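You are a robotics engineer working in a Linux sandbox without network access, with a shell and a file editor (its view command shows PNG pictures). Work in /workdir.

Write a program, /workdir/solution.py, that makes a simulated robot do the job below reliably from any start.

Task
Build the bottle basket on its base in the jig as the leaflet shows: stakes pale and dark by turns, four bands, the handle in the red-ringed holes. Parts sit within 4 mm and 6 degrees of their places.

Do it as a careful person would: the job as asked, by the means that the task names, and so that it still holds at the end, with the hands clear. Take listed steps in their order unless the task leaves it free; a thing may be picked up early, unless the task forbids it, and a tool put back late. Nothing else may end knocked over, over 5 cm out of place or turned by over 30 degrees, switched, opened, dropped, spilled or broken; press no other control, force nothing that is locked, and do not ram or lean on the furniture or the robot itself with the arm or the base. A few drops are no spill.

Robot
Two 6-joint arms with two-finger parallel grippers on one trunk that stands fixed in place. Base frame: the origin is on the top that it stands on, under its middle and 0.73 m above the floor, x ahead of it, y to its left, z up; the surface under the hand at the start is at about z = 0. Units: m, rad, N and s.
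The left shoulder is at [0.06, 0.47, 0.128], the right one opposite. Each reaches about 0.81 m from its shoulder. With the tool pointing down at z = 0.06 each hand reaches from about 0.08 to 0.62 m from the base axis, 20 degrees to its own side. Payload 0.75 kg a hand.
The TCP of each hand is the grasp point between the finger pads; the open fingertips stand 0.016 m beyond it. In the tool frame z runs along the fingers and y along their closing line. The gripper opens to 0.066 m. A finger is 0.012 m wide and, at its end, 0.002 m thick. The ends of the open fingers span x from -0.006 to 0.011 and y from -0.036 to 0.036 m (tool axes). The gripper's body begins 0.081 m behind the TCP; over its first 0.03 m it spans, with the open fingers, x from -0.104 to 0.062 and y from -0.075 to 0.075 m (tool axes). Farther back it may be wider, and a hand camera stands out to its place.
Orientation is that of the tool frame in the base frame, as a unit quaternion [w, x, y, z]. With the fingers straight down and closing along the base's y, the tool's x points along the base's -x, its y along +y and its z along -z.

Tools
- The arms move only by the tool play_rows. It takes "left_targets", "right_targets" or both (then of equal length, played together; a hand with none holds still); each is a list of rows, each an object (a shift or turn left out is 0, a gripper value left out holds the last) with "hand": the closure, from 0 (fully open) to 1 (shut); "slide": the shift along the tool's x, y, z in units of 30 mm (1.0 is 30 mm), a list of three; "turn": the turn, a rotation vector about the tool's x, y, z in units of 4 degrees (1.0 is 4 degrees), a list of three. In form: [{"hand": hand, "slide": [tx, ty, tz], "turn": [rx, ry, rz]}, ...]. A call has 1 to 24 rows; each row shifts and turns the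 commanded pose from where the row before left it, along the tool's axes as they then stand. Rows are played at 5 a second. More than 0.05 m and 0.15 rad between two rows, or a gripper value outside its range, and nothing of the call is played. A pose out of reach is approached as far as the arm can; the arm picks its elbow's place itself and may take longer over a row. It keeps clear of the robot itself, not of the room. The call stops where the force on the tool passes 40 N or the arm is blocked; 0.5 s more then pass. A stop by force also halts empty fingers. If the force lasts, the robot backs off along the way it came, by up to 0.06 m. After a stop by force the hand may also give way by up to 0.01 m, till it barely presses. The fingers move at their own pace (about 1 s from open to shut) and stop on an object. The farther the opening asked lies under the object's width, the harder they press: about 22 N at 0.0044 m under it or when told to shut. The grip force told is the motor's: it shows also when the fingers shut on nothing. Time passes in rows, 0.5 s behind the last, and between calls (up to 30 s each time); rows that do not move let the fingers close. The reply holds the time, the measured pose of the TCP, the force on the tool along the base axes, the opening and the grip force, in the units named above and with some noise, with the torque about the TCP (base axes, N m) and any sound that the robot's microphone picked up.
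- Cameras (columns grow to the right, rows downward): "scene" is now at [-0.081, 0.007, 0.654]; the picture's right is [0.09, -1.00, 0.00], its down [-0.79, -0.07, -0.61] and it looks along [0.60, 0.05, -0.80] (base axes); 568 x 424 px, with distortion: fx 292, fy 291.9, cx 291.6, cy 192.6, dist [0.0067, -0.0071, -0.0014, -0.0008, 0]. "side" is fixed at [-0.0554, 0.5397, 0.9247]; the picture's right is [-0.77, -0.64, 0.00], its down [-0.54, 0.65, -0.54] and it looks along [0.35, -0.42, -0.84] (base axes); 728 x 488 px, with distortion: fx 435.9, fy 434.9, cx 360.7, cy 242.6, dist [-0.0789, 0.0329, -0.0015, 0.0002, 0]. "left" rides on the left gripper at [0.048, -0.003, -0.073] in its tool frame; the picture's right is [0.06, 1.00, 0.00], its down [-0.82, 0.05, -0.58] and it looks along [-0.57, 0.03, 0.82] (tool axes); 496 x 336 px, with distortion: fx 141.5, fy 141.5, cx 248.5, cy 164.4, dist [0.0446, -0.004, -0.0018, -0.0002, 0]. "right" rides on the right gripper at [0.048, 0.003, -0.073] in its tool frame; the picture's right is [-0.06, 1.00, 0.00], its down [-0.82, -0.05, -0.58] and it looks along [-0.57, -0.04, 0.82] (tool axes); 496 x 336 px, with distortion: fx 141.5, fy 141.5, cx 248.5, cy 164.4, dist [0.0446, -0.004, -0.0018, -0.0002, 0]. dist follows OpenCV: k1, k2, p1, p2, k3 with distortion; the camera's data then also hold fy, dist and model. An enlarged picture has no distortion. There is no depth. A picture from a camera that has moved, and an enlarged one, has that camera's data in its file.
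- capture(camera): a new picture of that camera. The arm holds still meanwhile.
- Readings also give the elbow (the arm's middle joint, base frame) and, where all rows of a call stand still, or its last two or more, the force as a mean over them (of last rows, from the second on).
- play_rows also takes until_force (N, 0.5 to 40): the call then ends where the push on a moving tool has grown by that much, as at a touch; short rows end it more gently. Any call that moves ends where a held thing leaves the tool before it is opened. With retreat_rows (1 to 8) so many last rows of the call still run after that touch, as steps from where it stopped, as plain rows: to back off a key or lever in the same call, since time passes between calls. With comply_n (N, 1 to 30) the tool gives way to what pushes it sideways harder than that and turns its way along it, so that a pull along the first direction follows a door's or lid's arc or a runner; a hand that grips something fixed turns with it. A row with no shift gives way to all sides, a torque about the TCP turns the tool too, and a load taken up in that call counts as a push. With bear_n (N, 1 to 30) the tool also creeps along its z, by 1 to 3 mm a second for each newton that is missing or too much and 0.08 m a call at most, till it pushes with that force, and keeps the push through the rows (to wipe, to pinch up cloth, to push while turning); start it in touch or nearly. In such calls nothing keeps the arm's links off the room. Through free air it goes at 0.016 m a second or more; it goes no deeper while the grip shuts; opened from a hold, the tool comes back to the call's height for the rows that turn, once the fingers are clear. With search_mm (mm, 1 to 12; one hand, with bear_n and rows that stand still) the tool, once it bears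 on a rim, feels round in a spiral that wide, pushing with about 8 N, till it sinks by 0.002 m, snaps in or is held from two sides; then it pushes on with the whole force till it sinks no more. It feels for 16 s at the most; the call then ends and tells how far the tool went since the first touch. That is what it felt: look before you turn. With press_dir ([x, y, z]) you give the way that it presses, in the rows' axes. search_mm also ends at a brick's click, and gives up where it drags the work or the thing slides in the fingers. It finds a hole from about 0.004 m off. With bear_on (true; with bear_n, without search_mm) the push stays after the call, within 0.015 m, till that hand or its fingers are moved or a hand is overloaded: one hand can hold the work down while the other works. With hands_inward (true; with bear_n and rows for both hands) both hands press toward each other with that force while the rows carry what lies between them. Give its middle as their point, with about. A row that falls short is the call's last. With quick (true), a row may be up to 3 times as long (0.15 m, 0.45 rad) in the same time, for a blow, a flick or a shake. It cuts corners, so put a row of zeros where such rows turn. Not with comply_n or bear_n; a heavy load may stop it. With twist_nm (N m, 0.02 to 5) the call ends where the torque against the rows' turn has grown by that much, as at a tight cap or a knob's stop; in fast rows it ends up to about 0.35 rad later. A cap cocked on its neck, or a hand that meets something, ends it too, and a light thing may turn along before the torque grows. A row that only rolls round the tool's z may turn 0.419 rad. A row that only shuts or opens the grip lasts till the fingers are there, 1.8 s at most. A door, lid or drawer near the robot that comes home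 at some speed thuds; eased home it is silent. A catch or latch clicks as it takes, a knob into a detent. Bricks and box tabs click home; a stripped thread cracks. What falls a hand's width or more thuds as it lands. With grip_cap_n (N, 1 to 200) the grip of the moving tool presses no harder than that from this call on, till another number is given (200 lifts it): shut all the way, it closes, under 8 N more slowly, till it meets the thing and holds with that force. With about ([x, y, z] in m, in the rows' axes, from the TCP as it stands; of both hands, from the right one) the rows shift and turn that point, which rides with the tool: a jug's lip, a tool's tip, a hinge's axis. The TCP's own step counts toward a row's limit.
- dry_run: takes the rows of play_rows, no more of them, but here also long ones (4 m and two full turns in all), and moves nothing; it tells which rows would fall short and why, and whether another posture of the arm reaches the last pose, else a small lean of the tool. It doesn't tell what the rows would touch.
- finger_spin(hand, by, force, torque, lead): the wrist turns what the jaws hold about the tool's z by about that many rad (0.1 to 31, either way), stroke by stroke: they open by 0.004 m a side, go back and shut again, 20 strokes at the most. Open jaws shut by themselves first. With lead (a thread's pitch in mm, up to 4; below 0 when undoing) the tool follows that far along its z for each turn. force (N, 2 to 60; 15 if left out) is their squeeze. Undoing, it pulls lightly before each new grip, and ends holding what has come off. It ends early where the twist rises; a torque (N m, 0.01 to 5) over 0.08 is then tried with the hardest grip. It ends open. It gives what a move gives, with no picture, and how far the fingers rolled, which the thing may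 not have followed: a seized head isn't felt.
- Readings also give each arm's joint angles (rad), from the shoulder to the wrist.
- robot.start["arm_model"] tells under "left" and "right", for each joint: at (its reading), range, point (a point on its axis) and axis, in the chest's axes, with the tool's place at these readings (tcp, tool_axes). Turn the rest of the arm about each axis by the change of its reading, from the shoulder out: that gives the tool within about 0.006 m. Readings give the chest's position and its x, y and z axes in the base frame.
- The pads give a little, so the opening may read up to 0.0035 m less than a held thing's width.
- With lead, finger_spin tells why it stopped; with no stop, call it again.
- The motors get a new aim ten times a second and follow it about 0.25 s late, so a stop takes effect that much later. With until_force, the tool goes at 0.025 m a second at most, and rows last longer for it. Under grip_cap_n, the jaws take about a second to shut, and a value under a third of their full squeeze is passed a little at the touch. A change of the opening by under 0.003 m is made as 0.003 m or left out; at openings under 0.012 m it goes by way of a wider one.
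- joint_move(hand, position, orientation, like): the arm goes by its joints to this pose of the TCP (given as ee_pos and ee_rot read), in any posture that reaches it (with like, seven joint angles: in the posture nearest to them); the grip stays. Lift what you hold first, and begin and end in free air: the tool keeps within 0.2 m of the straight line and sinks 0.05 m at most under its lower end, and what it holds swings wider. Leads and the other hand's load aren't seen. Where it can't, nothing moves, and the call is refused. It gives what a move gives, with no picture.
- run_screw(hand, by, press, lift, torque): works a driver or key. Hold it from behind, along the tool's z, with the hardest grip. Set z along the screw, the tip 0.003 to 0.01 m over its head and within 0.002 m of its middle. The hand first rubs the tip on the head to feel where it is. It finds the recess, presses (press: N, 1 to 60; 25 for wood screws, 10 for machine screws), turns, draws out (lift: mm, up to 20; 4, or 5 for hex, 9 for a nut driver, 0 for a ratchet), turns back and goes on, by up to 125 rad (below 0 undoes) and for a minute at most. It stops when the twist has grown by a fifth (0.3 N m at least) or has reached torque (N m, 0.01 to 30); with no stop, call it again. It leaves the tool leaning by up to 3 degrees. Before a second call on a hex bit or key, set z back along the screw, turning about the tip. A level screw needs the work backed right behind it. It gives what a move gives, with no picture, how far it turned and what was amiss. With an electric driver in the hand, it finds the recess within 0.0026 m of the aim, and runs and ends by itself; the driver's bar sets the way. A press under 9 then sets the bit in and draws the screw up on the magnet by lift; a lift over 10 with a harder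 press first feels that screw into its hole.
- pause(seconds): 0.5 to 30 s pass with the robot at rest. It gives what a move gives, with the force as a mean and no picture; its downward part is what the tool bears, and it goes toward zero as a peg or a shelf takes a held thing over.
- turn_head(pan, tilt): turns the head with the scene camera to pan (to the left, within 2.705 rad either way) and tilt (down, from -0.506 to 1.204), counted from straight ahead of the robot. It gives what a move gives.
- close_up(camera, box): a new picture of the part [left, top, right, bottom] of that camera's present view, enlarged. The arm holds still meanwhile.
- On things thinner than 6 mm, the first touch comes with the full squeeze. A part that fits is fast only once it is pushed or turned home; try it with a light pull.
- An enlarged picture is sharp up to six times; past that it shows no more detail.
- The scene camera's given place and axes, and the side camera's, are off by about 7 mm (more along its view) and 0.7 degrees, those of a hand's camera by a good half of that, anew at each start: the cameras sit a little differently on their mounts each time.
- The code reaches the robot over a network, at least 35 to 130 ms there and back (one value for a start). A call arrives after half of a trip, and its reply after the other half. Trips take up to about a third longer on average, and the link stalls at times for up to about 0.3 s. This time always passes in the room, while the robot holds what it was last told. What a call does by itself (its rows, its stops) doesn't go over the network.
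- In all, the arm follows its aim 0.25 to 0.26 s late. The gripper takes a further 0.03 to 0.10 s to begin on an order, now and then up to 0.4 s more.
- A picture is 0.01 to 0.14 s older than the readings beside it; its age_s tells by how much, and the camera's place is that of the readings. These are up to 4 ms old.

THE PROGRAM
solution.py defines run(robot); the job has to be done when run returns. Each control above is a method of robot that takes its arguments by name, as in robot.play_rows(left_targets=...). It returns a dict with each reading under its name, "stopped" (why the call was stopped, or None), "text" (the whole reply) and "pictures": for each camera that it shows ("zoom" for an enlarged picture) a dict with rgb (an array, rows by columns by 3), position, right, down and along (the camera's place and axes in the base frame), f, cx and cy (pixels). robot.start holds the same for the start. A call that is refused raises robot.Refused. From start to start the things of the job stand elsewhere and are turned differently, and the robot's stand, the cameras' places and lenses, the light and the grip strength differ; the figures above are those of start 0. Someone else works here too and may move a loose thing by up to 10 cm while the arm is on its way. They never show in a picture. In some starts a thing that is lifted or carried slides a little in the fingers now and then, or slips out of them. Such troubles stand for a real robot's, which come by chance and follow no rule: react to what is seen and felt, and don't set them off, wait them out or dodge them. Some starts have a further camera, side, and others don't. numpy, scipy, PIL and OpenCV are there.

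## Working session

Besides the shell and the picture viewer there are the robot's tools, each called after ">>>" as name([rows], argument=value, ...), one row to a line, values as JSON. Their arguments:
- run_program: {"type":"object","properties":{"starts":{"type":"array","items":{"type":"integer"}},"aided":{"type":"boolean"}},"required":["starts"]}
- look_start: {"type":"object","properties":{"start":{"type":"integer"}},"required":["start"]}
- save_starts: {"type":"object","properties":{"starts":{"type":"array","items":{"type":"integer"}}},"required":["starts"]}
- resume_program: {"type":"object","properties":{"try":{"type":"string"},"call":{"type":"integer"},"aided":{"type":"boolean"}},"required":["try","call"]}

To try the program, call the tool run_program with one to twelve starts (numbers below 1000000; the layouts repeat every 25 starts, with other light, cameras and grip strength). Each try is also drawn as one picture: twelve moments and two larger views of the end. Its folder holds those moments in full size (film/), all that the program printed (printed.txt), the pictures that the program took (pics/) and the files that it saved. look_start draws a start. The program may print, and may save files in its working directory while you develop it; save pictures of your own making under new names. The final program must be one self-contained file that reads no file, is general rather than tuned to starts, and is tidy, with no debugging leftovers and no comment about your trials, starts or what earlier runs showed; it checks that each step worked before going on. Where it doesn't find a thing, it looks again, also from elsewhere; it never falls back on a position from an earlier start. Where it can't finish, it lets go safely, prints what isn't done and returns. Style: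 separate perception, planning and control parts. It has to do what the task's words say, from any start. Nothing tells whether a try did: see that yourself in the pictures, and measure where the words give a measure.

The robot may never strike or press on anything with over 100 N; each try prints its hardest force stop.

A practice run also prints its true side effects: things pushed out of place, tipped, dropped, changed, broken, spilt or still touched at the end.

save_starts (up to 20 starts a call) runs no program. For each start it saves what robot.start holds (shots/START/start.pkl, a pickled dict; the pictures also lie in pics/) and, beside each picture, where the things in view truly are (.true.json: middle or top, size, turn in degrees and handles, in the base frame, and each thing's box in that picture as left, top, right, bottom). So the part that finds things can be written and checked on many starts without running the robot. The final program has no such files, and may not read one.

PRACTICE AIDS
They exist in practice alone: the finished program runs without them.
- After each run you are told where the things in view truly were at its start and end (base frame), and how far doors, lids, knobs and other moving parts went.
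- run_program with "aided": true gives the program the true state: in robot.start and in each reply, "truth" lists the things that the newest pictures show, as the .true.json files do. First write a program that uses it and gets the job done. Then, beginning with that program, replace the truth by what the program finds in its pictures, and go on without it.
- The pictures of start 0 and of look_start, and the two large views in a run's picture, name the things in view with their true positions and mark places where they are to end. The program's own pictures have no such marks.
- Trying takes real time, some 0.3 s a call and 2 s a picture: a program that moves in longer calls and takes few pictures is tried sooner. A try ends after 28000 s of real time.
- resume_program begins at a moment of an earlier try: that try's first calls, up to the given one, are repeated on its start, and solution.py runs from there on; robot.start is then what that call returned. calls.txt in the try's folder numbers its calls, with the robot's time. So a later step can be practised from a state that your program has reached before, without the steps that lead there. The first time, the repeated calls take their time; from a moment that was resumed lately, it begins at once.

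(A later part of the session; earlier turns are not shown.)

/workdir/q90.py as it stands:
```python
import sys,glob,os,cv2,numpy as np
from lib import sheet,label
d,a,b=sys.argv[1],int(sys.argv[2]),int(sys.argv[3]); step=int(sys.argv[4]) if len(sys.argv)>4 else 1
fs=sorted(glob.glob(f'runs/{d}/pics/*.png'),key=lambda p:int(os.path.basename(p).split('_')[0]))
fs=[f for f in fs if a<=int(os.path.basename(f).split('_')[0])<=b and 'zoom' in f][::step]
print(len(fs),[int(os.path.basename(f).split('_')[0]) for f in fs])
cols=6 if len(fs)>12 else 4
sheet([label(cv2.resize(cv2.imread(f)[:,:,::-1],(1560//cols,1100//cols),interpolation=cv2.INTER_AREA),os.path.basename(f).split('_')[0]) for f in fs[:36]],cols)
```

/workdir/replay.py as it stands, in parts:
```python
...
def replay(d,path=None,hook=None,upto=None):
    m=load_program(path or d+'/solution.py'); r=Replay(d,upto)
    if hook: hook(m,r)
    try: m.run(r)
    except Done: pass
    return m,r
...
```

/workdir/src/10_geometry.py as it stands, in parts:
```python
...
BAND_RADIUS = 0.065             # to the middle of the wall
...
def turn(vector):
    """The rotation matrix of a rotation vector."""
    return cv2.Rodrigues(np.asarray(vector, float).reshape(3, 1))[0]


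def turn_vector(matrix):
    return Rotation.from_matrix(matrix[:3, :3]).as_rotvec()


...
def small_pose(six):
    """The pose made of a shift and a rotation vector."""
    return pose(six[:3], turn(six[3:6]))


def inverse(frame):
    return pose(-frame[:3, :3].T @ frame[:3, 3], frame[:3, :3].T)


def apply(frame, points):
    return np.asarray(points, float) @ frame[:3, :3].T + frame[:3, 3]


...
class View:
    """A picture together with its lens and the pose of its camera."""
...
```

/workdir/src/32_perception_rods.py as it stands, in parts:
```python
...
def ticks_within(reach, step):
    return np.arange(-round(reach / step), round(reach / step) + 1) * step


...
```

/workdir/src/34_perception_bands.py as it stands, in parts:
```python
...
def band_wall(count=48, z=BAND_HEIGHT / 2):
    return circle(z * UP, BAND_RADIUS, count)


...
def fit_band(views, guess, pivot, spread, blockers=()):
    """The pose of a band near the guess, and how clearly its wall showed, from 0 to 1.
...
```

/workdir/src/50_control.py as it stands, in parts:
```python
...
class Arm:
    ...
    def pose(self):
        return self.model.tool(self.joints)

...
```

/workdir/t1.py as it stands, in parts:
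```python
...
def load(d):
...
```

```bash
cd /workdir; cat replay.py; cat lib.py | head -40; ls runs/*/rec.pkl | awk -F/ '{print $2}' | tail -60 | tr '\n' ' '; ls dump | head; df -h . | tail -1
```

```text
import pickle,glob,cv2,sys,numpy as np
class Refused(Exception): pass
class Done(BaseException): pass
class Replay:
    replaying=True; Refused=Refused
    def __init__(s,d,upto=None):
        s.start,s.all=pickle.load(open(d+'/rec.pkl','rb')); s.log=[]; s.upto=upto or len(s.all)
        s.files=[f for f in sorted(glob.glob(d+'/pics/*.png'),key=lambda f:(int(f.split('/')[-1].split('_')[0]),f)) if not f.split('/')[-1].startswith('000')]
        s.index={}; k=0
        for i,(n,a,r) in enumerate(s.all):
            for c in sorted(r.get('pictures',{})): s.index[i,c]=s.files[k] if k<len(s.files) else None; k+=1
    def reply(s,i):
        n,a,r=s.all[i]; r=dict(r); r['pictures']={c:dict(p,rgb=cv2.imread(s.index[i,c])[:,:,::-1].copy()) for c,p in r.get('pictures',{}).items()}; return r
    def __getattr__(s,name):
        def call(**k):
            i=len(s.log)
            if i>=s.upto: raise Done()
            if s.all[i][0]!=name: print('DIVERGED at',i,name,s.all[i][0]); raise Done()
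            s.log.append(s.all[i])
            if 'refused' in s.all[i][2]: raise Refused(s.all[i][2]['refused'])
            return s.reply(i)
        return call
def load_program(path):
    g={'__name__':'sol'}; import types; m=types.ModuleType('sol'); sys.modules['sol']=m; exec(compile(open(path).read(),path,'exec'),m.__dict__); return m
def replay(d,path=None,hook=None,upto=None):
    m=load_program(path or d+'/solution.py'); r=Replay(d,upto)
    if hook: hook(m,r)
    try: m.run(r)
    except Done: pass
    return m,r
if __name__=='__main__': replay(sys.argv[1],sys.argv[2] if len(sys.argv)>2 else None)
import glob,pickle,json,time,sys,types,cv2,numpy as np
_src=''.join(open(f).read() for f in sorted(glob.glob('/workdir/src/[1-5]*.py')))
exec(compile(_src,'src','exec'))
np.set_printoptions(precision=4,suppress=True,linewidth=160)
def mm(v): return '[' + ' '.join('%.1f' % (a * 1e3) for a in np.ravel(v)) + ']'
def shot(s): return pickle.load(open(f'/workdir/shots/{s}/start.pkl','rb'))
def sheet(ims,cols,out='/workdir/v/a.png',w=None):
    if w: ims=[cv2.resize(i,(w,int(i.shape[0]*w/i.shape[1])),interpolation=cv2.INTER_AREA) for i in ims]
    H=max(i.shape[0] for i in ims);W=max(i.shape[1] for i in ims); M=np.zeros((H*((len(ims)+cols-1)//cols),W*cols,3),np.uint8)
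    for k,i in enumerate(ims): M[k//cols*H:k//cols*H+i.shape[0],k%cols*W:k%cols*W+i.shape[1]]=i
    cv2.imwrite(out,M[...,::-1])
def dots(im,view,pts,c,r=1):
    for u in view.project(pts).reshape(-1,2):
        if np.abs(u).max()<5000: cv2.circle(im,(int(u[0]*8+.5),int(u[1]*8+.5)),int(r*8),c,-1,cv2.LINE_AA,3)
    return im
def label(im,t): cv2.putText(im,t,(3,14),0,0.5,(255,0,255),1); return im
def load_run(d):
    """Returns the log, with pictures attached."""
    start,log=pickle.load(open(d+'/rec.pkl','rb'))
    files=sorted(glob.glob(d+'/pics/*.png'),key=lambda f:(int(f.split('/')[-1].split('_')[0]),f))
    slots=[(i,c) for i,(n,a,r) in enumerate(log) for c in sorted(r.get('pictures',{}))]
    for (i,c),f in zip(slots,files[len(files)-len(slots):]): log[i][2]['pictures'][c]['rgb']=cv2.imread(f)[:,:,::-1].copy(); log[i][2]['pictures'][c]['file']=f
    return start,log
def arm_from(st,side):
    class L: readings=st['start']
    a=Arm(L,side); a.model.values,a.model.weight=st['arms'][side][:2]; return a
def hand_view(arm,log,i):
    j=i
    while 'left_ee_pos' not in log[j][2]: j-=1
    arm.link.readings=log[j][2]; arm.joints=arm.read_joints(); v=View(log[i][2]['pictures']['zoom'])
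    arm.joints=arm.kinematics.solve(v.given@inverse(arm.model.camera_seat),arm.joints); return v.placed(arm.pose@arm.model.seat())
034_start42 035_start30 036_start41 036_start43 036_start44 036_start50 036_start51 036_start52 036_start53 036_start54 036_start55 036_start56 036_start57 036_start58 037_start3 038_start51 038_start59 038_start60 038_start61 038_start62 038_start63 038_start64 038_start65 038_start66 038_start67 038_start68 038_start69 041_start22 041_start47 041_start72 041_start97 042_start22 042_start47 042_start72 042_start97 043_start22 043_start26 043_start41 043_start47 044_start26 044_start31 044_start41 044_start44 044_start47 044_start55 044_start69 044_start97 046_start122 047_start122 047_start26 047_start47 047_start55 050_start141 050_start147 050_start149 050_start157 050_start161 050_start170 052_start182 052_start197 038_start51.pkl
038_start59.pkl
038_start60.pkl
038_start61.pkl
038_start62.pkl
038_start63.pkl
038_start64.pkl
038_start65.pkl
038_start66.pkl
038_start67.pkl
/dev/vda        252G   13G   69G  16% /
```

```bash
cd /workdir; mkdir -p dump2; cat > q95.py <<'E'
import sys,pickle,io,contextlib,numpy as np
from replay import *
d=sys.argv[1]; out=[]
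def hook(m,r):
    f=m.fit_band
    def g(views,guess,pivot,spread,blockers=()):
        res=f(views,guess,pivot,spread,blockers)
        v=views[0]
        out.append(dict(call=len(r.log),pic=v.picture,frame=v.frame,guess=guess,pivot=np.array(pivot),spread=tuple(spread),blockers=np.array(blockers),res=res))
        return res
    m.fit_band=g
with contextlib.redirect_stdout(io.StringIO()): replay('runs/'+d,hook=hook)
pickle.dump(out,open(f'dump2/{d}.pkl','wb')); print(d,len(out))
E
time (ls -d runs/050_* runs/052_* runs/047_* runs/044_* runs/038_start6* | xargs -n1 basename | OMP_NUM_THREADS=1 OPENBLAS_NUM_THREADS=1 timeout 560 xargs -P2 -n1 python3 q95.py)
```

```text
038_start60 45
038_start61 45
038_start62 48
038_start63 46
038_start65 44
038_start64 42
038_start66 44
038_start67 48
038_start68 41
038_start69 45
044_start26 45
044_start31 47
044_start41 40
044_start44 45
044_start47 45
044_start55 43
044_start69 47
044_start97 46
047_start122 43
047_start26 42
047_start47 44
047_start55 45
real	9m20.013s
user	17m43.997s
sys	0m31.281s
```

```bash
cd /workdir; cat > q96.py <<'E'
from lib import *
import sys
S=(0.002,0.001,0.002,0.05,0.04,0.06)
cases=[(f,c) for f in sorted(glob.glob('dump2/*.pkl')) for c in pickle.load(open(f,'rb')) if c['spread']==S]
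print(len(cases),np.percentile([c['res'][1] for c in cases],[0,1,5,50]))
RIM=band_wall(24,0.0)
def search(view,guess,pivot,blockers,good=0.58):
    turns=sorted(itertools.product(ticks_within(0.14,0.14),ticks_within(0.36,0.12),ticks_within(0.26,0.13)),key=np.linalg.norm)
    best=(guess,0.0); n=0
    for t in turns:
        n+=1
        fit=fit_band([view],guess@pose(pivot,turn(t))@pose(-pivot),pivot,S,blockers)
        best=max(best,fit,key=lambda f:f[1])
        if best[1]>good: break
    return (*best,n)
def err(a,b):
    l=apply(inverse(b)@a,RIM); return np.hypot(np.linalg.norm(l[:,:2],axis=1)-BAND_RADIUS,l[:,2]).max()
if __name__=='__main__':
  rng=np.random.default_rng(int(sys.argv[1])); R=[]
  for f,c in [cases[i] for i in rng.permutation(len(cases))[:110]]:
    v=View(c['pic'],c['frame']); true,s0=c['res']; p=c['pivot']
    d=np.r_[rng.uniform(-1,1,3)*(0.003,0.001,0.005),rng.uniform(-1,1,3)*(0.15,0.4,0.28)]*rng.uniform(0.3,1)
    g=true@pose(p)@small_pose(d)@pose(-p)
    a,sa=fit_band([v],g,p,S,c['blockers']); b,sb,n=search(v,g,p,c['blockers'])
    R.append((s0,sa,err(a,true),sb,err(b,true),n))
    if R[-1][4]>0.002: print(f,c['call'],'d',d.round(3),'s0 %.2f single %.2f %.4f multi %.2f %.4f n %d'%R[-1])
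  R=np.array(R); bad=R[:,2]>0.003
  print('single wrong',bad.mean(),'their scores',np.percentile(R[bad,1],[50,90,99,100]),'multi wrong',(R[:,4]>0.003).mean(),'n',np.percentile(R[:,5],[50,90,100]))
E
export OMP_NUM_THREADS=1 OPENBLAS_NUM_THREADS=1; (python3 q96.py 1 > /tmp/a.txt &  python3 q96.py 2 > /tmp/b.txt; wait); cat /tmp/a.txt /tmp/b.txt
```

```text
Traceback (most recent call last):
  File "/workdir/q96.py", line 5, in <module>
    print(len(cases),np.percentile([c['res'][1] for c in cases],[0,1,5,50]))
                                    ~^^^^^^^
TypeError: tuple indices must be integers or slices, not str
Traceback (most recent call last):
  File "/workdir/q96.py", line 5, in <module>
    print(len(cases),np.percentile([c['res'][1] for c in cases],[0,1,5,50]))
                                    ~^^^^^^^
TypeError: tuple indices must be integers or slices, not str
```

```bash
cd /workdir; sed -i "s/np.percentile(\[c\['res'\]\[1\] for c in cases\]/np.percentile([c['res'][1] for _,c in cases]/" q96.py; export OMP_NUM_THREADS=1 OPENBLAS_NUM_THREADS=1; (python3 q96.py 1 > /tmp/a.txt &  python3 q96.py 2 > /tmp/b.txt; wait); cat /tmp/a.txt /tmp/b.txt
```

```text
260 [0.5182 0.6513 0.6608 0.7361]
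dump2/044_start31.pkl 909 d [ 0.001 -0.    -0.003  0.121 -0.386 -0.11 ] s0 0.78 single 0.40 0.0344 multi 0.64 0.0078 n 11
dump2/044_start47.pkl 836 d [ 0.001 -0.    -0.003  0.093  0.021  0.103] s0 0.66 single 0.56 0.0073 multi 0.64 0.0058 n 5
dump2/038_start69.pkl 616 d [ 0.001 -0.001 -0.003  0.051  0.055 -0.185] s0 0.76 single 0.46 0.0165 multi 0.62 0.0108 n 2
dump2/044_start97.pkl 763 d [ 0.    -0.    -0.002 -0.048 -0.243  0.102] s0 0.74 single 0.66 0.0023 multi 0.66 0.0023 n 1
dump2/038_start66.pkl 691 d [ 0.001 -0.    -0.002  0.055  0.08  -0.036] s0 0.69 single 0.64 0.0021 multi 0.64 0.0021 n 1
dump2/044_start26.pkl 604 d [-0.    -0.     0.003 -0.018 -0.246  0.176] s0 0.80 single 0.64 0.0044 multi 0.64 0.0044 n 1
dump2/038_start61.pkl 596 d [ 0.002 -0.     0.002 -0.098 -0.067  0.025] s0 0.78 single 0.77 0.0024 multi 0.77 0.0024 n 1
dump2/047_start47.pkl 709 d [-0.001 -0.001  0.004 -0.112 -0.08  -0.185] s0 0.66 single 0.65 0.0059 multi 0.65 0.0059 n 1
dump2/038_start61.pkl 800 d [-0.001 -0.    -0.002 -0.033  0.03   0.083] s0 0.72 single 0.72 0.0028 multi 0.72 0.0028 n 1
dump2/044_start69.pkl 736 d [-0.    -0.     0.    -0.    -0.125  0.063] s0 0.75 single 0.58 0.0054 multi 0.71 0.0037 n 2
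dump2/038_start63.pkl 724 d [ 0.001  0.     0.003  0.03  -0.165 -0.02 ] s0 0.72 single 0.47 0.0126 multi 0.69 0.0028 n 3
dump2/038_start61.pkl 618 d [-0.002  0.001  0.002  0.087 -0.099  0.216] s0 0.72 single 0.60 0.0041 multi 0.60 0.0041 n 1
dump2/044_start26.pkl 674 d [-0.    -0.    -0.001  0.066  0.183  0.041] s0 0.67 single 0.41 0.0277 multi 0.63 0.0032 n 9
dump2/044_start26.pkl 630 d [ 0.001 -0.001 -0.002  0.012 -0.078 -0.082] s0 0.73 single 0.74 0.0021 multi 0.74 0.0021 n 1
dump2/047_start26.pkl 870 d [-0.002  0.    -0.004 -0.099 -0.188  0.223] s0 0.74 single 0.45 0.0234 multi 0.59 0.0088 n 7
dump2/038_start64.pkl 774 d [ 0.001 -0.    -0.002  0.135 -0.184  0.117] s0 0.75 single 0.55 0.0392 multi 0.67 0.0065 n 3
dump2/044_start44.pkl 670 d [ 0.001  0.     0.002  0.079 -0.158  0.061] s0 0.72 single 0.61 0.0032 multi 0.61 0.0032 n 1
dump2/047_start26.pkl 822 d [ 0.002  0.001  0.004 -0.112 -0.091 -0.023] s0 0.71 single 0.59 0.0023 multi 0.59 0.0023 n 1
dump2/044_start26.pkl 730 d [-0.    -0.    -0.002 -0.026  0.093 -0.112] s0 0.66 single 0.55 0.0044 multi 0.65 0.0027 n 2
dump2/038_start60.pkl 660 d [-0.001  0.    -0.001  0.097 -0.198  0.029] s0 0.69 single 0.66 0.0041 multi 0.66 0.0041 n 1
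dump2/038_start68.pkl 726 d [-0.001  0.    -0.002 -0.031 -0.108  0.076] s0 0.77 single 0.56 0.0083 multi 0.64 0.0055 n 2
dump2/044_start47.pkl 934 d [-0.001  0.     0.004 -0.068  0.154 -0.008] s0 0.76 single 0.42 0.0184 multi 0.58 0.0027 n 2
dump2/044_start55.pkl 648 d [-0.001  0.    -0.001  0.108  0.327  0.073] s0 0.68 single 0.44 0.0268 multi 0.60 0.0077 n 68
dump2/044_start44.pkl 674 d [-0.001  0.    -0.001  0.032 -0.128 -0.047] s0 0.72 single 0.59 0.0037 multi 0.59 0.0037 n 1
dump2/044_start97.pkl 707 d [-0.002  0.    -0.001  0.018  0.307  0.191] s0 0.69 single 0.42 0.0176 multi 0.69 0.0032 n 28
dump2/047_start26.pkl 770 d [ 0.002  0.     0.    -0.125 -0.286  0.012] s0 0.66 single 0.44 0.0181 multi 0.60 0.0044 n 10
dump2/047_start55.pkl 770 d [-0.002  0.001  0.002 -0.086  0.1    0.171] s0 0.70 single 0.49 0.0168 multi 0.67 0.0039 n 2
dump2/047_start55.pkl 754 d [-0.001  0.     0.002 -0.043 -0.091  0.142] s0 0.76 single 0.65 0.0022 multi 0.65 0.0022 n 1
dump2/047_start55.pkl 714 d [-0.001  0.    -0.003 -0.004 -0.082  0.018] s0 0.68 single 0.61 0.0049 multi 0.61 0.0049 n 1
dump2/044_start41.pkl 771 d [ 0.001 -0.     0.003  0.082  0.281 -0.025] s0 0.77 single 0.48 0.0201 multi 0.73 0.0032 n 28
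dump2/047_start47.pkl 830 d [-0.    -0.     0.001  0.062  0.112 -0.055] s0 0.68 single 0.54 0.0174 multi 0.65 0.0039 n 20
dump2/044_start47.pkl 809 d [ 0.001 -0.    -0.002 -0.031 -0.242 -0.217] s0 0.64 single 0.60 0.0028 multi 0.60 0.0028 n 1
dump2/044_start55.pkl 834 d [-0.002 -0.001  0.002  0.053 -0.217  0.157] s0 0.74 single 0.56 0.0081 multi 0.62 0.0045 n 3
dump2/038_start60.pkl 760 d [-0.001 -0.    -0.003 -0.012 -0.23   0.018] s0 0.76 single 0.44 0.0170 multi 0.73 0.0028 n 10
dump2/038_start67.pkl 686 d [ 0.    -0.001  0.001  0.066 -0.25   0.046] s0 0.75 single 0.68 0.0022 multi 0.68 0.0022 n 1
dump2/044_start44.pkl 774 d [-0.001  0.001  0.004  0.049  0.228 -0.098] s0 0.78 single 0.45 0.0208 multi 0.75 0.0043 n 8
dump2/038_start65.pkl 821 d [-0.001 -0.     0.004 -0.121 -0.258  0.249] s0 0.74 single 0.45 0.0213 multi 0.61 0.0044 n 26
dump2/047_start47.pkl 656 d [-0.001  0.    -0.001  0.036  0.099 -0.082] s0 0.75 single 0.62 0.0048 multi 0.62 0.0048 n 1
dump2/038_start63.pkl 681 d [-0.001 -0.     0.002  0.063 -0.242  0.193] s0 0.69 single 0.54 0.0112 multi 0.65 0.0021 n 3
dump2/044_start41.pkl 723 d [-0.002  0.     0.003  0.072 -0.279 -0.011] s0 0.73 single 0.51 0.0211 multi 0.60 0.0032 n 13
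dump2/044_start31.pkl 793 d [ 0.001 -0.    -0.002 -0.05   0.11   0.027] s0 0.74 single 0.45 0.0190 multi 0.75 0.0021 n 2
dump2/038_start68.pkl 636 d [ 0.001 -0.001  0.001  0.038 -0.32   0.005] s0 0.72 single 0.48 0.0162 multi 0.67 0.0032 n 13
dump2/038_start65.pkl 636 d [ 0.001  0.     0.001 -0.016  0.068  0.08 ] s0 0.78 single 0.75 0.0020 multi 0.75 0.0020 n 1
dump2/047_start122.pkl 671 d [-0.001  0.    -0.001 -0.056 -0.064 -0.164] s0 0.74 single 0.75 0.0020 multi 0.75 0.0020 n 1
dump2/044_start31.pkl 663 d [-0.002 -0.    -0.002 -0.04  -0.234 -0.013] s0 0.80 single 0.69 0.0020 multi 0.69 0.0020 n 1
dump2/038_start61.pkl 715 d [-0.001  0.     0.004 -0.047 -0.02   0.056] s0 0.70 single 0.68 0.0037 multi 0.68 0.0037 n 1
dump2/038_start66.pkl 733 d [-0.002  0.     0.     0.047 -0.303 -0.206] s0 0.72 single 0.51 0.0288 multi 0.70 0.0021 n 35
dump2/038_start66.pkl 679 d [ 0.001 -0.     0.003 -0.061 -0.098  0.18 ] s0 0.74 single 0.63 0.0024 multi 0.63 0.0024 n 1
dump2/044_start69.pkl 906 d [ 0.001  0.    -0.002 -0.045 -0.048  0.114] s0 0.73 single 0.58 0.0111 multi 0.58 0.0111 n 1
dump2/038_start61.pkl 650 d [-0.    -0.    -0.002  0.075 -0.313 -0.135] s0 0.69 single 0.47 0.0129 multi 0.65 0.0053 n 3
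dump2/044_start31.pkl 789 d [0.    0.001 0.002 0.077 0.186 0.048] s0 0.72 single 0.42 0.0289 multi 0.65 0.0030 n 12
dump2/038_start62.pkl 640 d [ 0.    -0.     0.002 -0.067 -0.019  0.118] s0 0.74 single 0.72 0.0034 multi 0.72 0.0034 n 1
single wrong 0.5181818181818182 their scores [0.5136 0.6177 0.6999 0.7248] multi wrong 0.2818181818181818 n [ 1. 13. 68.]
260 [0.5182 0.6513 0.6608 0.7361]
dump2/044_start97.pkl 687 d [ 0.001  0.    -0.002  0.042  0.089  0.112] s0 0.52 single 0.46 0.0069 multi 0.72 0.0078 n 2
dump2/047_start122.pkl 799 d [ 0.001 -0.    -0.002  0.037 -0.183  0.056] s0 0.69 single 0.61 0.0046 multi 0.61 0.0046 n 1
dump2/038_start65.pkl 736 d [ 0.001 -0.    -0.002  0.048  0.149 -0.075] s0 0.70 single 0.49 0.0206 multi 0.73 0.0031 n 2
dump2/038_start62.pkl 640 d [-0.     0.     0.004  0.1    0.281 -0.102] s0 0.74 single 0.39 0.0277 multi 0.61 0.0024 n 28
dump2/038_start67.pkl 634 d [-0.    -0.    -0.002 -0.04  -0.046 -0.094] s0 0.77 single 0.78 0.0025 multi 0.78 0.0025 n 1
dump2/044_start41.pkl 663 d [-0.001  0.    -0.001 -0.009 -0.114  0.113] s0 0.69 single 0.65 0.0032 multi 0.65 0.0032 n 1
dump2/044_start55.pkl 588 d [-0.     0.     0.001  0.022  0.127  0.041] s0 0.75 single 0.59 0.0026 multi 0.59 0.0026 n 1
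dump2/047_start26.pkl 874 d [ 0.001 -0.     0.001 -0.052  0.014  0.039] s0 0.75 single 0.59 0.0057 multi 0.59 0.0057 n 1
dump2/047_start47.pkl 766 d [ 0.002 -0.     0.003  0.029  0.096  0.084] s0 0.69 single 0.63 0.0024 multi 0.63 0.0024 n 1
dump2/038_start63.pkl 813 d [ 0.001  0.001  0.003  0.004 -0.081  0.223] s0 0.72 single 0.57 0.0148 multi 0.61 0.0065 n 4
dump2/044_start55.pkl 636 d [-0.     0.    -0.001  0.11  -0.113  0.098] s0 0.71 single 0.55 0.0081 multi 0.60 0.0075 n 2
dump2/038_start69.pkl 656 d [-0.001  0.    -0.003 -0.082  0.076  0.13 ] s0 0.77 single 0.63 0.0050 multi 0.63 0.0050 n 1
dump2/047_start55.pkl 758 d [ 0.001  0.    -0.002 -0.044  0.127 -0.034] s0 0.75 single 0.49 0.0171 multi 0.74 0.0027 n 2
dump2/038_start69.pkl 714 d [ 0.001  0.    -0.    -0.049  0.042 -0.096] s0 0.74 single 0.70 0.0040 multi 0.70 0.0040 n 1
dump2/047_start47.pkl 721 d [-0.001  0.     0.001  0.071  0.092 -0.164] s0 0.65 single 0.43 0.0144 multi 0.63 0.0025 n 12
dump2/038_start63.pkl 720 d [ 0.001  0.    -0.002  0.08  -0.047  0.007] s0 0.74 single 0.70 0.0043 multi 0.70 0.0043 n 1
dump2/038_start69.pkl 800 d [-0.001  0.001  0.001  0.086  0.065  0.157] s0 0.73 single 0.52 0.0237 multi 0.71 0.0026 n 2
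dump2/038_start63.pkl 677 d [-0.     0.001 -0.004 -0.01  -0.083  0.15 ] s0 0.68 single 0.64 0.0035 multi 0.64 0.0035 n 1
dump2/044_start26.pkl 718 d [ 0.    -0.     0.001  0.085  0.158  0.187] s0 0.70 single 0.42 0.0223 multi 0.66 0.0020 n 2
dump2/047_start55.pkl 714 d [ 0.002  0.    -0.002  0.025  0.119 -0.159] s0 0.68 single 0.53 0.0101 multi 0.69 0.0027 n 2
dump2/038_start62.pkl 742 d [ 0.001 -0.001  0.004  0.068  0.154  0.137] s0 0.67 single 0.46 0.0233 multi 0.66 0.0045 n 2
dump2/044_start69.pkl 884 d [ 0.002  0.001 -0.004  0.025 -0.243 -0.157] s0 0.79 single 0.48 0.0138 multi 0.70 0.0033 n 3
dump2/044_start26.pkl 608 d [ 0.001  0.    -0.001  0.054  0.088 -0.056] s0 0.79 single 0.69 0.0046 multi 0.69 0.0046 n 1
dump2/044_start26.pkl 662 d [-0.     0.001  0.001  0.094 -0.076  0.175] s0 0.69 single 0.66 0.0024 multi 0.66 0.0024 n 1
dump2/038_start64.pkl 774 d [-0.001  0.     0.001 -0.046 -0.061  0.039] s0 0.75 single 0.62 0.0089 multi 0.62 0.0089 n 1
dump2/038_start60.pkl 600 d [ 0.002  0.     0.002  0.044 -0.241  0.216] s0 0.79 single 0.78 0.0022 multi 0.78 0.0022 n 1
dump2/044_start47.pkl 777 d [ 0.001  0.    -0.002 -0.014  0.135 -0.11 ] s0 0.74 single 0.63 0.0091 multi 0.63 0.0091 n 1
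dump2/047_start122.pkl 687 d [-0.001 -0.001 -0.002  0.087  0.207 -0.018] s0 0.73 single 0.50 0.0045 multi 0.60 0.0085 n 2
dump2/038_start60.pkl 616 d [-0.     0.001  0.    -0.019 -0.163 -0.115] s0 0.74 single 0.54 0.0070 multi 0.74 0.0023 n 3
dump2/044_start44.pkl 630 d [ 0.002 -0.001 -0.003  0.048  0.017 -0.179] s0 0.67 single 0.59 0.0083 multi 0.59 0.0083 n 1
dump2/038_start62.pkl 669 d [ 0.002  0.     0.003  0.051 -0.095  0.117] s0 0.68 single 0.64 0.0022 multi 0.64 0.0022 n 1
dump2/047_start55.pkl 656 d [-0.002 -0.     0.003  0.036 -0.081  0.091] s0 0.74 single 0.72 0.0035 multi 0.72 0.0035 n 1
dump2/038_start65.pkl 732 d [ 0.001  0.    -0.003  0.    -0.016 -0.004] s0 0.70 single 0.71 0.0028 multi 0.71 0.0028 n 1
dump2/047_start122.pkl 715 d [ 0.001 -0.     0.002 -0.061  0.175  0.112] s0 0.67 single 0.43 0.0104 multi 0.67 0.0023 n 2
dump2/038_start60.pkl 648 d [-0.    -0.     0.005 -0.113  0.051 -0.15 ] s0 0.71 single 0.61 0.0044 multi 0.61 0.0044 n 1
dump2/038_start69.pkl 687 d [-0.001 -0.     0.003  0.016 -0.127  0.024] s0 0.71 single 0.66 0.0034 multi 0.66 0.0034 n 1
dump2/044_start97.pkl 767 d [ 0.001  0.001  0.002  0.05  -0.128  0.154] s0 0.74 single 0.65 0.0047 multi 0.65 0.0047 n 1
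dump2/047_start55.pkl 639 d [-0.    -0.    -0.002 -0.021 -0.149 -0.051] s0 0.79 single 0.67 0.0031 multi 0.67 0.0031 n 1
single wrong 0.5818181818181818 their scores [0.4875 0.6532 0.7116 0.724 ] multi wrong 0.20909090909090908 n [ 1.   8.1 38. ]
```

```bash
cd /workdir; cat > q96.py <<'E'
from lib import *
import sys
S=(0.002,0.001,0.002,0.05,0.04,0.06)
cases=[(f,c) for f in sorted(glob.glob('dump2/*.pkl')) for c in pickle.load(open(f,'rb')) if c['spread']==S]
RIM=band_wall(24,0.0)
def search(view,guess,pivot,blockers,grid,keep=3):
    fits=[fit_band([view],guess@pose(pivot,turn(t))@pose(-pivot),pivot,S,blockers) for t in itertools.product(*grid)]
    fits.sort(key=lambda f:-f[1])
    return max((fit_band([view],f,pivot,S,blockers) for f,_ in fits[:keep]),key=lambda f:f[1])
def err(a,b):
    l=apply(inverse(b)@a,RIM); return np.hypot(np.linalg.norm(l[:,:2],axis=1)-BAND_RADIUS,l[:,2]).max()
G1=([0],ticks_within(0.36,0.12),ticks_within(0.12,0.12))
G2=(ticks_within(0.09,0.09),ticks_within(0.36,0.12),ticks_within(0.12,0.12))
if __name__=='__main__':
  D=np.array([np.r_[apply(inverse(c['guess'])@c['res'][0],c['pivot'])-c['pivot'],turn_vector(inverse(c['guess'])@c['res'][0])] for _,c in cases])
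  print(np.percentile(np.abs(D),[50,90,99,100],axis=0).round(4))
  rng=np.random.default_rng(int(sys.argv[1])); R=[]
  for f,c in [cases[i] for i in rng.permutation(len(cases))[:60]]:
    v=View(c['pic'],c['frame']); true,s0=c['res']; p=c['pivot']
    d=np.r_[rng.uniform(-1,1,3)*(0.003,0.001,0.004),rng.uniform(-1,1,3)*(0.1,0.4,0.2)]*rng.uniform(0.3,1)
    g=true@pose(p)@small_pose(d)@pose(-p); r=[s0]
    for G in (G1,G2):
        b,sb=search(v,g,p,c['blockers'],G); r+=[sb,1e3*err(b,true)]
    b,sb=search(v,c['guess'],p,c['blockers'],G1); r+=[sb,1e3*err(b,true)]
    R.append(r)
  R=np.array(R)
  for k,n in ((1,'G1'),(3,'G2'),(5,'unperturbed G1')): print(n,'err',np.percentile(R[:,k+1],[50,80,90,95,100]).round(1),'score-s0',np.percentile(R[:,k]-R[:,0],[0,10,50,90,100]).round(2))
  print(R[(R[:,[2,4,6]]>4).any(1)].round(2))
E
export OMP_NUM_THREADS=1 OPENBLAS_NUM_THREADS=1; time (python3 q96.py 1 > /tmp/a.txt &  python3 q96.py 2 > /tmp/b.txt; wait); cat /tmp/a.txt; tail -n +5 /tmp/b.txt
```

```text
[[0.0004 0.0005 0.0007 0.006  0.0091 0.0201]
 [0.0013 0.0009 0.0017 0.0163 0.0169 0.0816]
 [0.0019 0.0013 0.0036 0.0309 0.0576 0.1029]
 [0.0019 0.0018 0.0044 0.0724 0.0669 0.1158]]
G1 err [0.9 1.6 2.4 3.4 5.2] score-s0 [-0.01 -0.    0.01  0.02  0.07]
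G2 err [0.8 1.6 2.3 3.9 5.2] score-s0 [-0.01 -0.    0.01  0.02  0.07]
unperturbed G1 err [0.5 1.3 2.  2.5 3.4] score-s0 [-0.01 -0.    0.01  0.02  0.06]
[[0.66 0.69 4.6  0.69 4.6  0.68 2.15]
 [0.66 0.67 5.17 0.67 5.17 0.68 0.89]
 [0.69 0.76 4.46 0.76 4.46 0.75 3.35]]
G1 err [0.9 1.8 2.  2.2 7.5] score-s0 [-0.01 -0.    0.    0.02  0.23]
G2 err [0.8 1.6 2.  2.3 7.3] score-s0 [-0.01 -0.    0.01  0.02  0.22]
unperturbed G1 err [0.7 1.5 1.9 2.8 7.8] score-s0 [-0.01  0.    0.01  0.02  0.21]
[[0.52 0.74 7.46 0.74 7.29 0.73 7.81]]
real	5m40.362s
user	10m24.577s
sys	0m45.347s
```

```bash
cd /workdir; python3 - <<'E'
import re,glob,numpy as np
H=[];S=[];L=[]
for f in sorted(glob.glob('runs/0[3-5]*/notes.txt')):
    t=open(f).read()
    for m in re.finditer(r'held \[([-\d. ]+)\] \[([-\d. ]+)\] (\d\.\d\d) \[([-\d. ]+)\] \[([-\d. ]+)\] (\d\.\d\d)',t):
        if len(m[1].split())==3: H.append((float(m[3]),float(m[6]),f[5:-10],m[1],m[2]))
    S+=[(float(m[1]),f[5:-10]) for m in re.finditer(r'seated \[[-\d. ]+\] (\d\.\d\d)',t)]
    L+=[(float(m[1]),f[5:-10]) for m in re.finditer(r'lying \[[-\d. ]+\] (\d\.\d\d)',t)]
print(len(H)); 
for h in sorted(H)[:14]: print(h)
print(np.percentile([h[1] for h in H],[0,1,5,50]))
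print(len(S),sorted(S)[:10]); print(len(L),sorted(L)[:8])
E
```

```text
735
(0.46, 0.43, '050_start149', '4.1 -3.1 -1.9', '-1.92 6.13 -4.21')
(0.47, 0.45, '050_start149', '1.8 -2.0 -2.5', '-2.11 3.52 -1.26')
(0.48, 0.47, '050_start149', '0.6 -1.9 -1.2', '-1.86 3.91 -1.35')
(0.52, 0.56, '044_start97', '-0.0 0.4 1.0', '-1.60 2.77 0.74')
(0.63, 0.56, '041_start47', '0.7 -1.3 -0.6', '-0.45 -0.55 -0.23')
(0.63, 0.56, '042_start47', '0.3 -0.8 -0.2', '-0.61 -0.83 -0.09')
(0.63, 0.59, '042_start47', '-1.2 1.0 -0.4', '-0.35 -0.63 -0.92')
(0.63, 0.65, '042_start22', '-0.4 1.4 -0.2', '-0.45 -0.53 -0.55')
(0.64, 0.55, '043_start47', '0.7 -1.2 -1.2', '-0.82 -0.58 -0.47')
(0.64, 0.58, '044_start47', '-1.6 -0.2 -0.2', '0.92 -0.42 -1.41')
(0.64, 0.59, '041_start47', '-1.2 1.1 -0.0', '-0.33 -0.87 -0.99')
(0.65, 0.0, '047_start122', '-4.9 0.2 -1.0', '0.88 -1.46 -3.73')
(0.65, 0.55, '047_start47', '1.0 -0.2 -1.2', '-0.53 -1.12 -0.49')
(0.65, 0.58, '034_start29', '0.6 -0.3 -0.6', '-0.04 -0.38 -0.58')
[0.   0.   0.54 0.64]
369 [(0.5, '050_start141'), (0.52, '034_start29'), (0.52, '043_start22'), (0.53, '044_start47'), (0.53, '047_start26'), (0.54, '031_start26'), (0.54, '034_start29'), (0.54, '038_start61'), (0.54, '042_start22'), (0.54, '044_start44')]
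297 [(0.46, '042_start47'), (0.46, '047_start47'), (0.47, '041_start47'), (0.47, '042_start72'), (0.47, '044_start47'), (0.49, '041_start97'), (0.5, '034_start30'), (0.5, '042_start97')]
```

```bash
cd /workdir; ls runs/051_start177/pics | grep zoom.png | awk -F_ '$1>740{printf "%s ",$1}'; python3 q90.py 051_start177 775 840
```

```text
741 742 746 759 760 763 764 775 776 782 783 785 789 801 803 807 820 821 837 838 843 844 849 861 863 865 867 870 872 879 887 895 904 932 938 13 [775, 776, 782, 783, 785, 789, 801, 803, 807, 820, 821, 837, 838]
```

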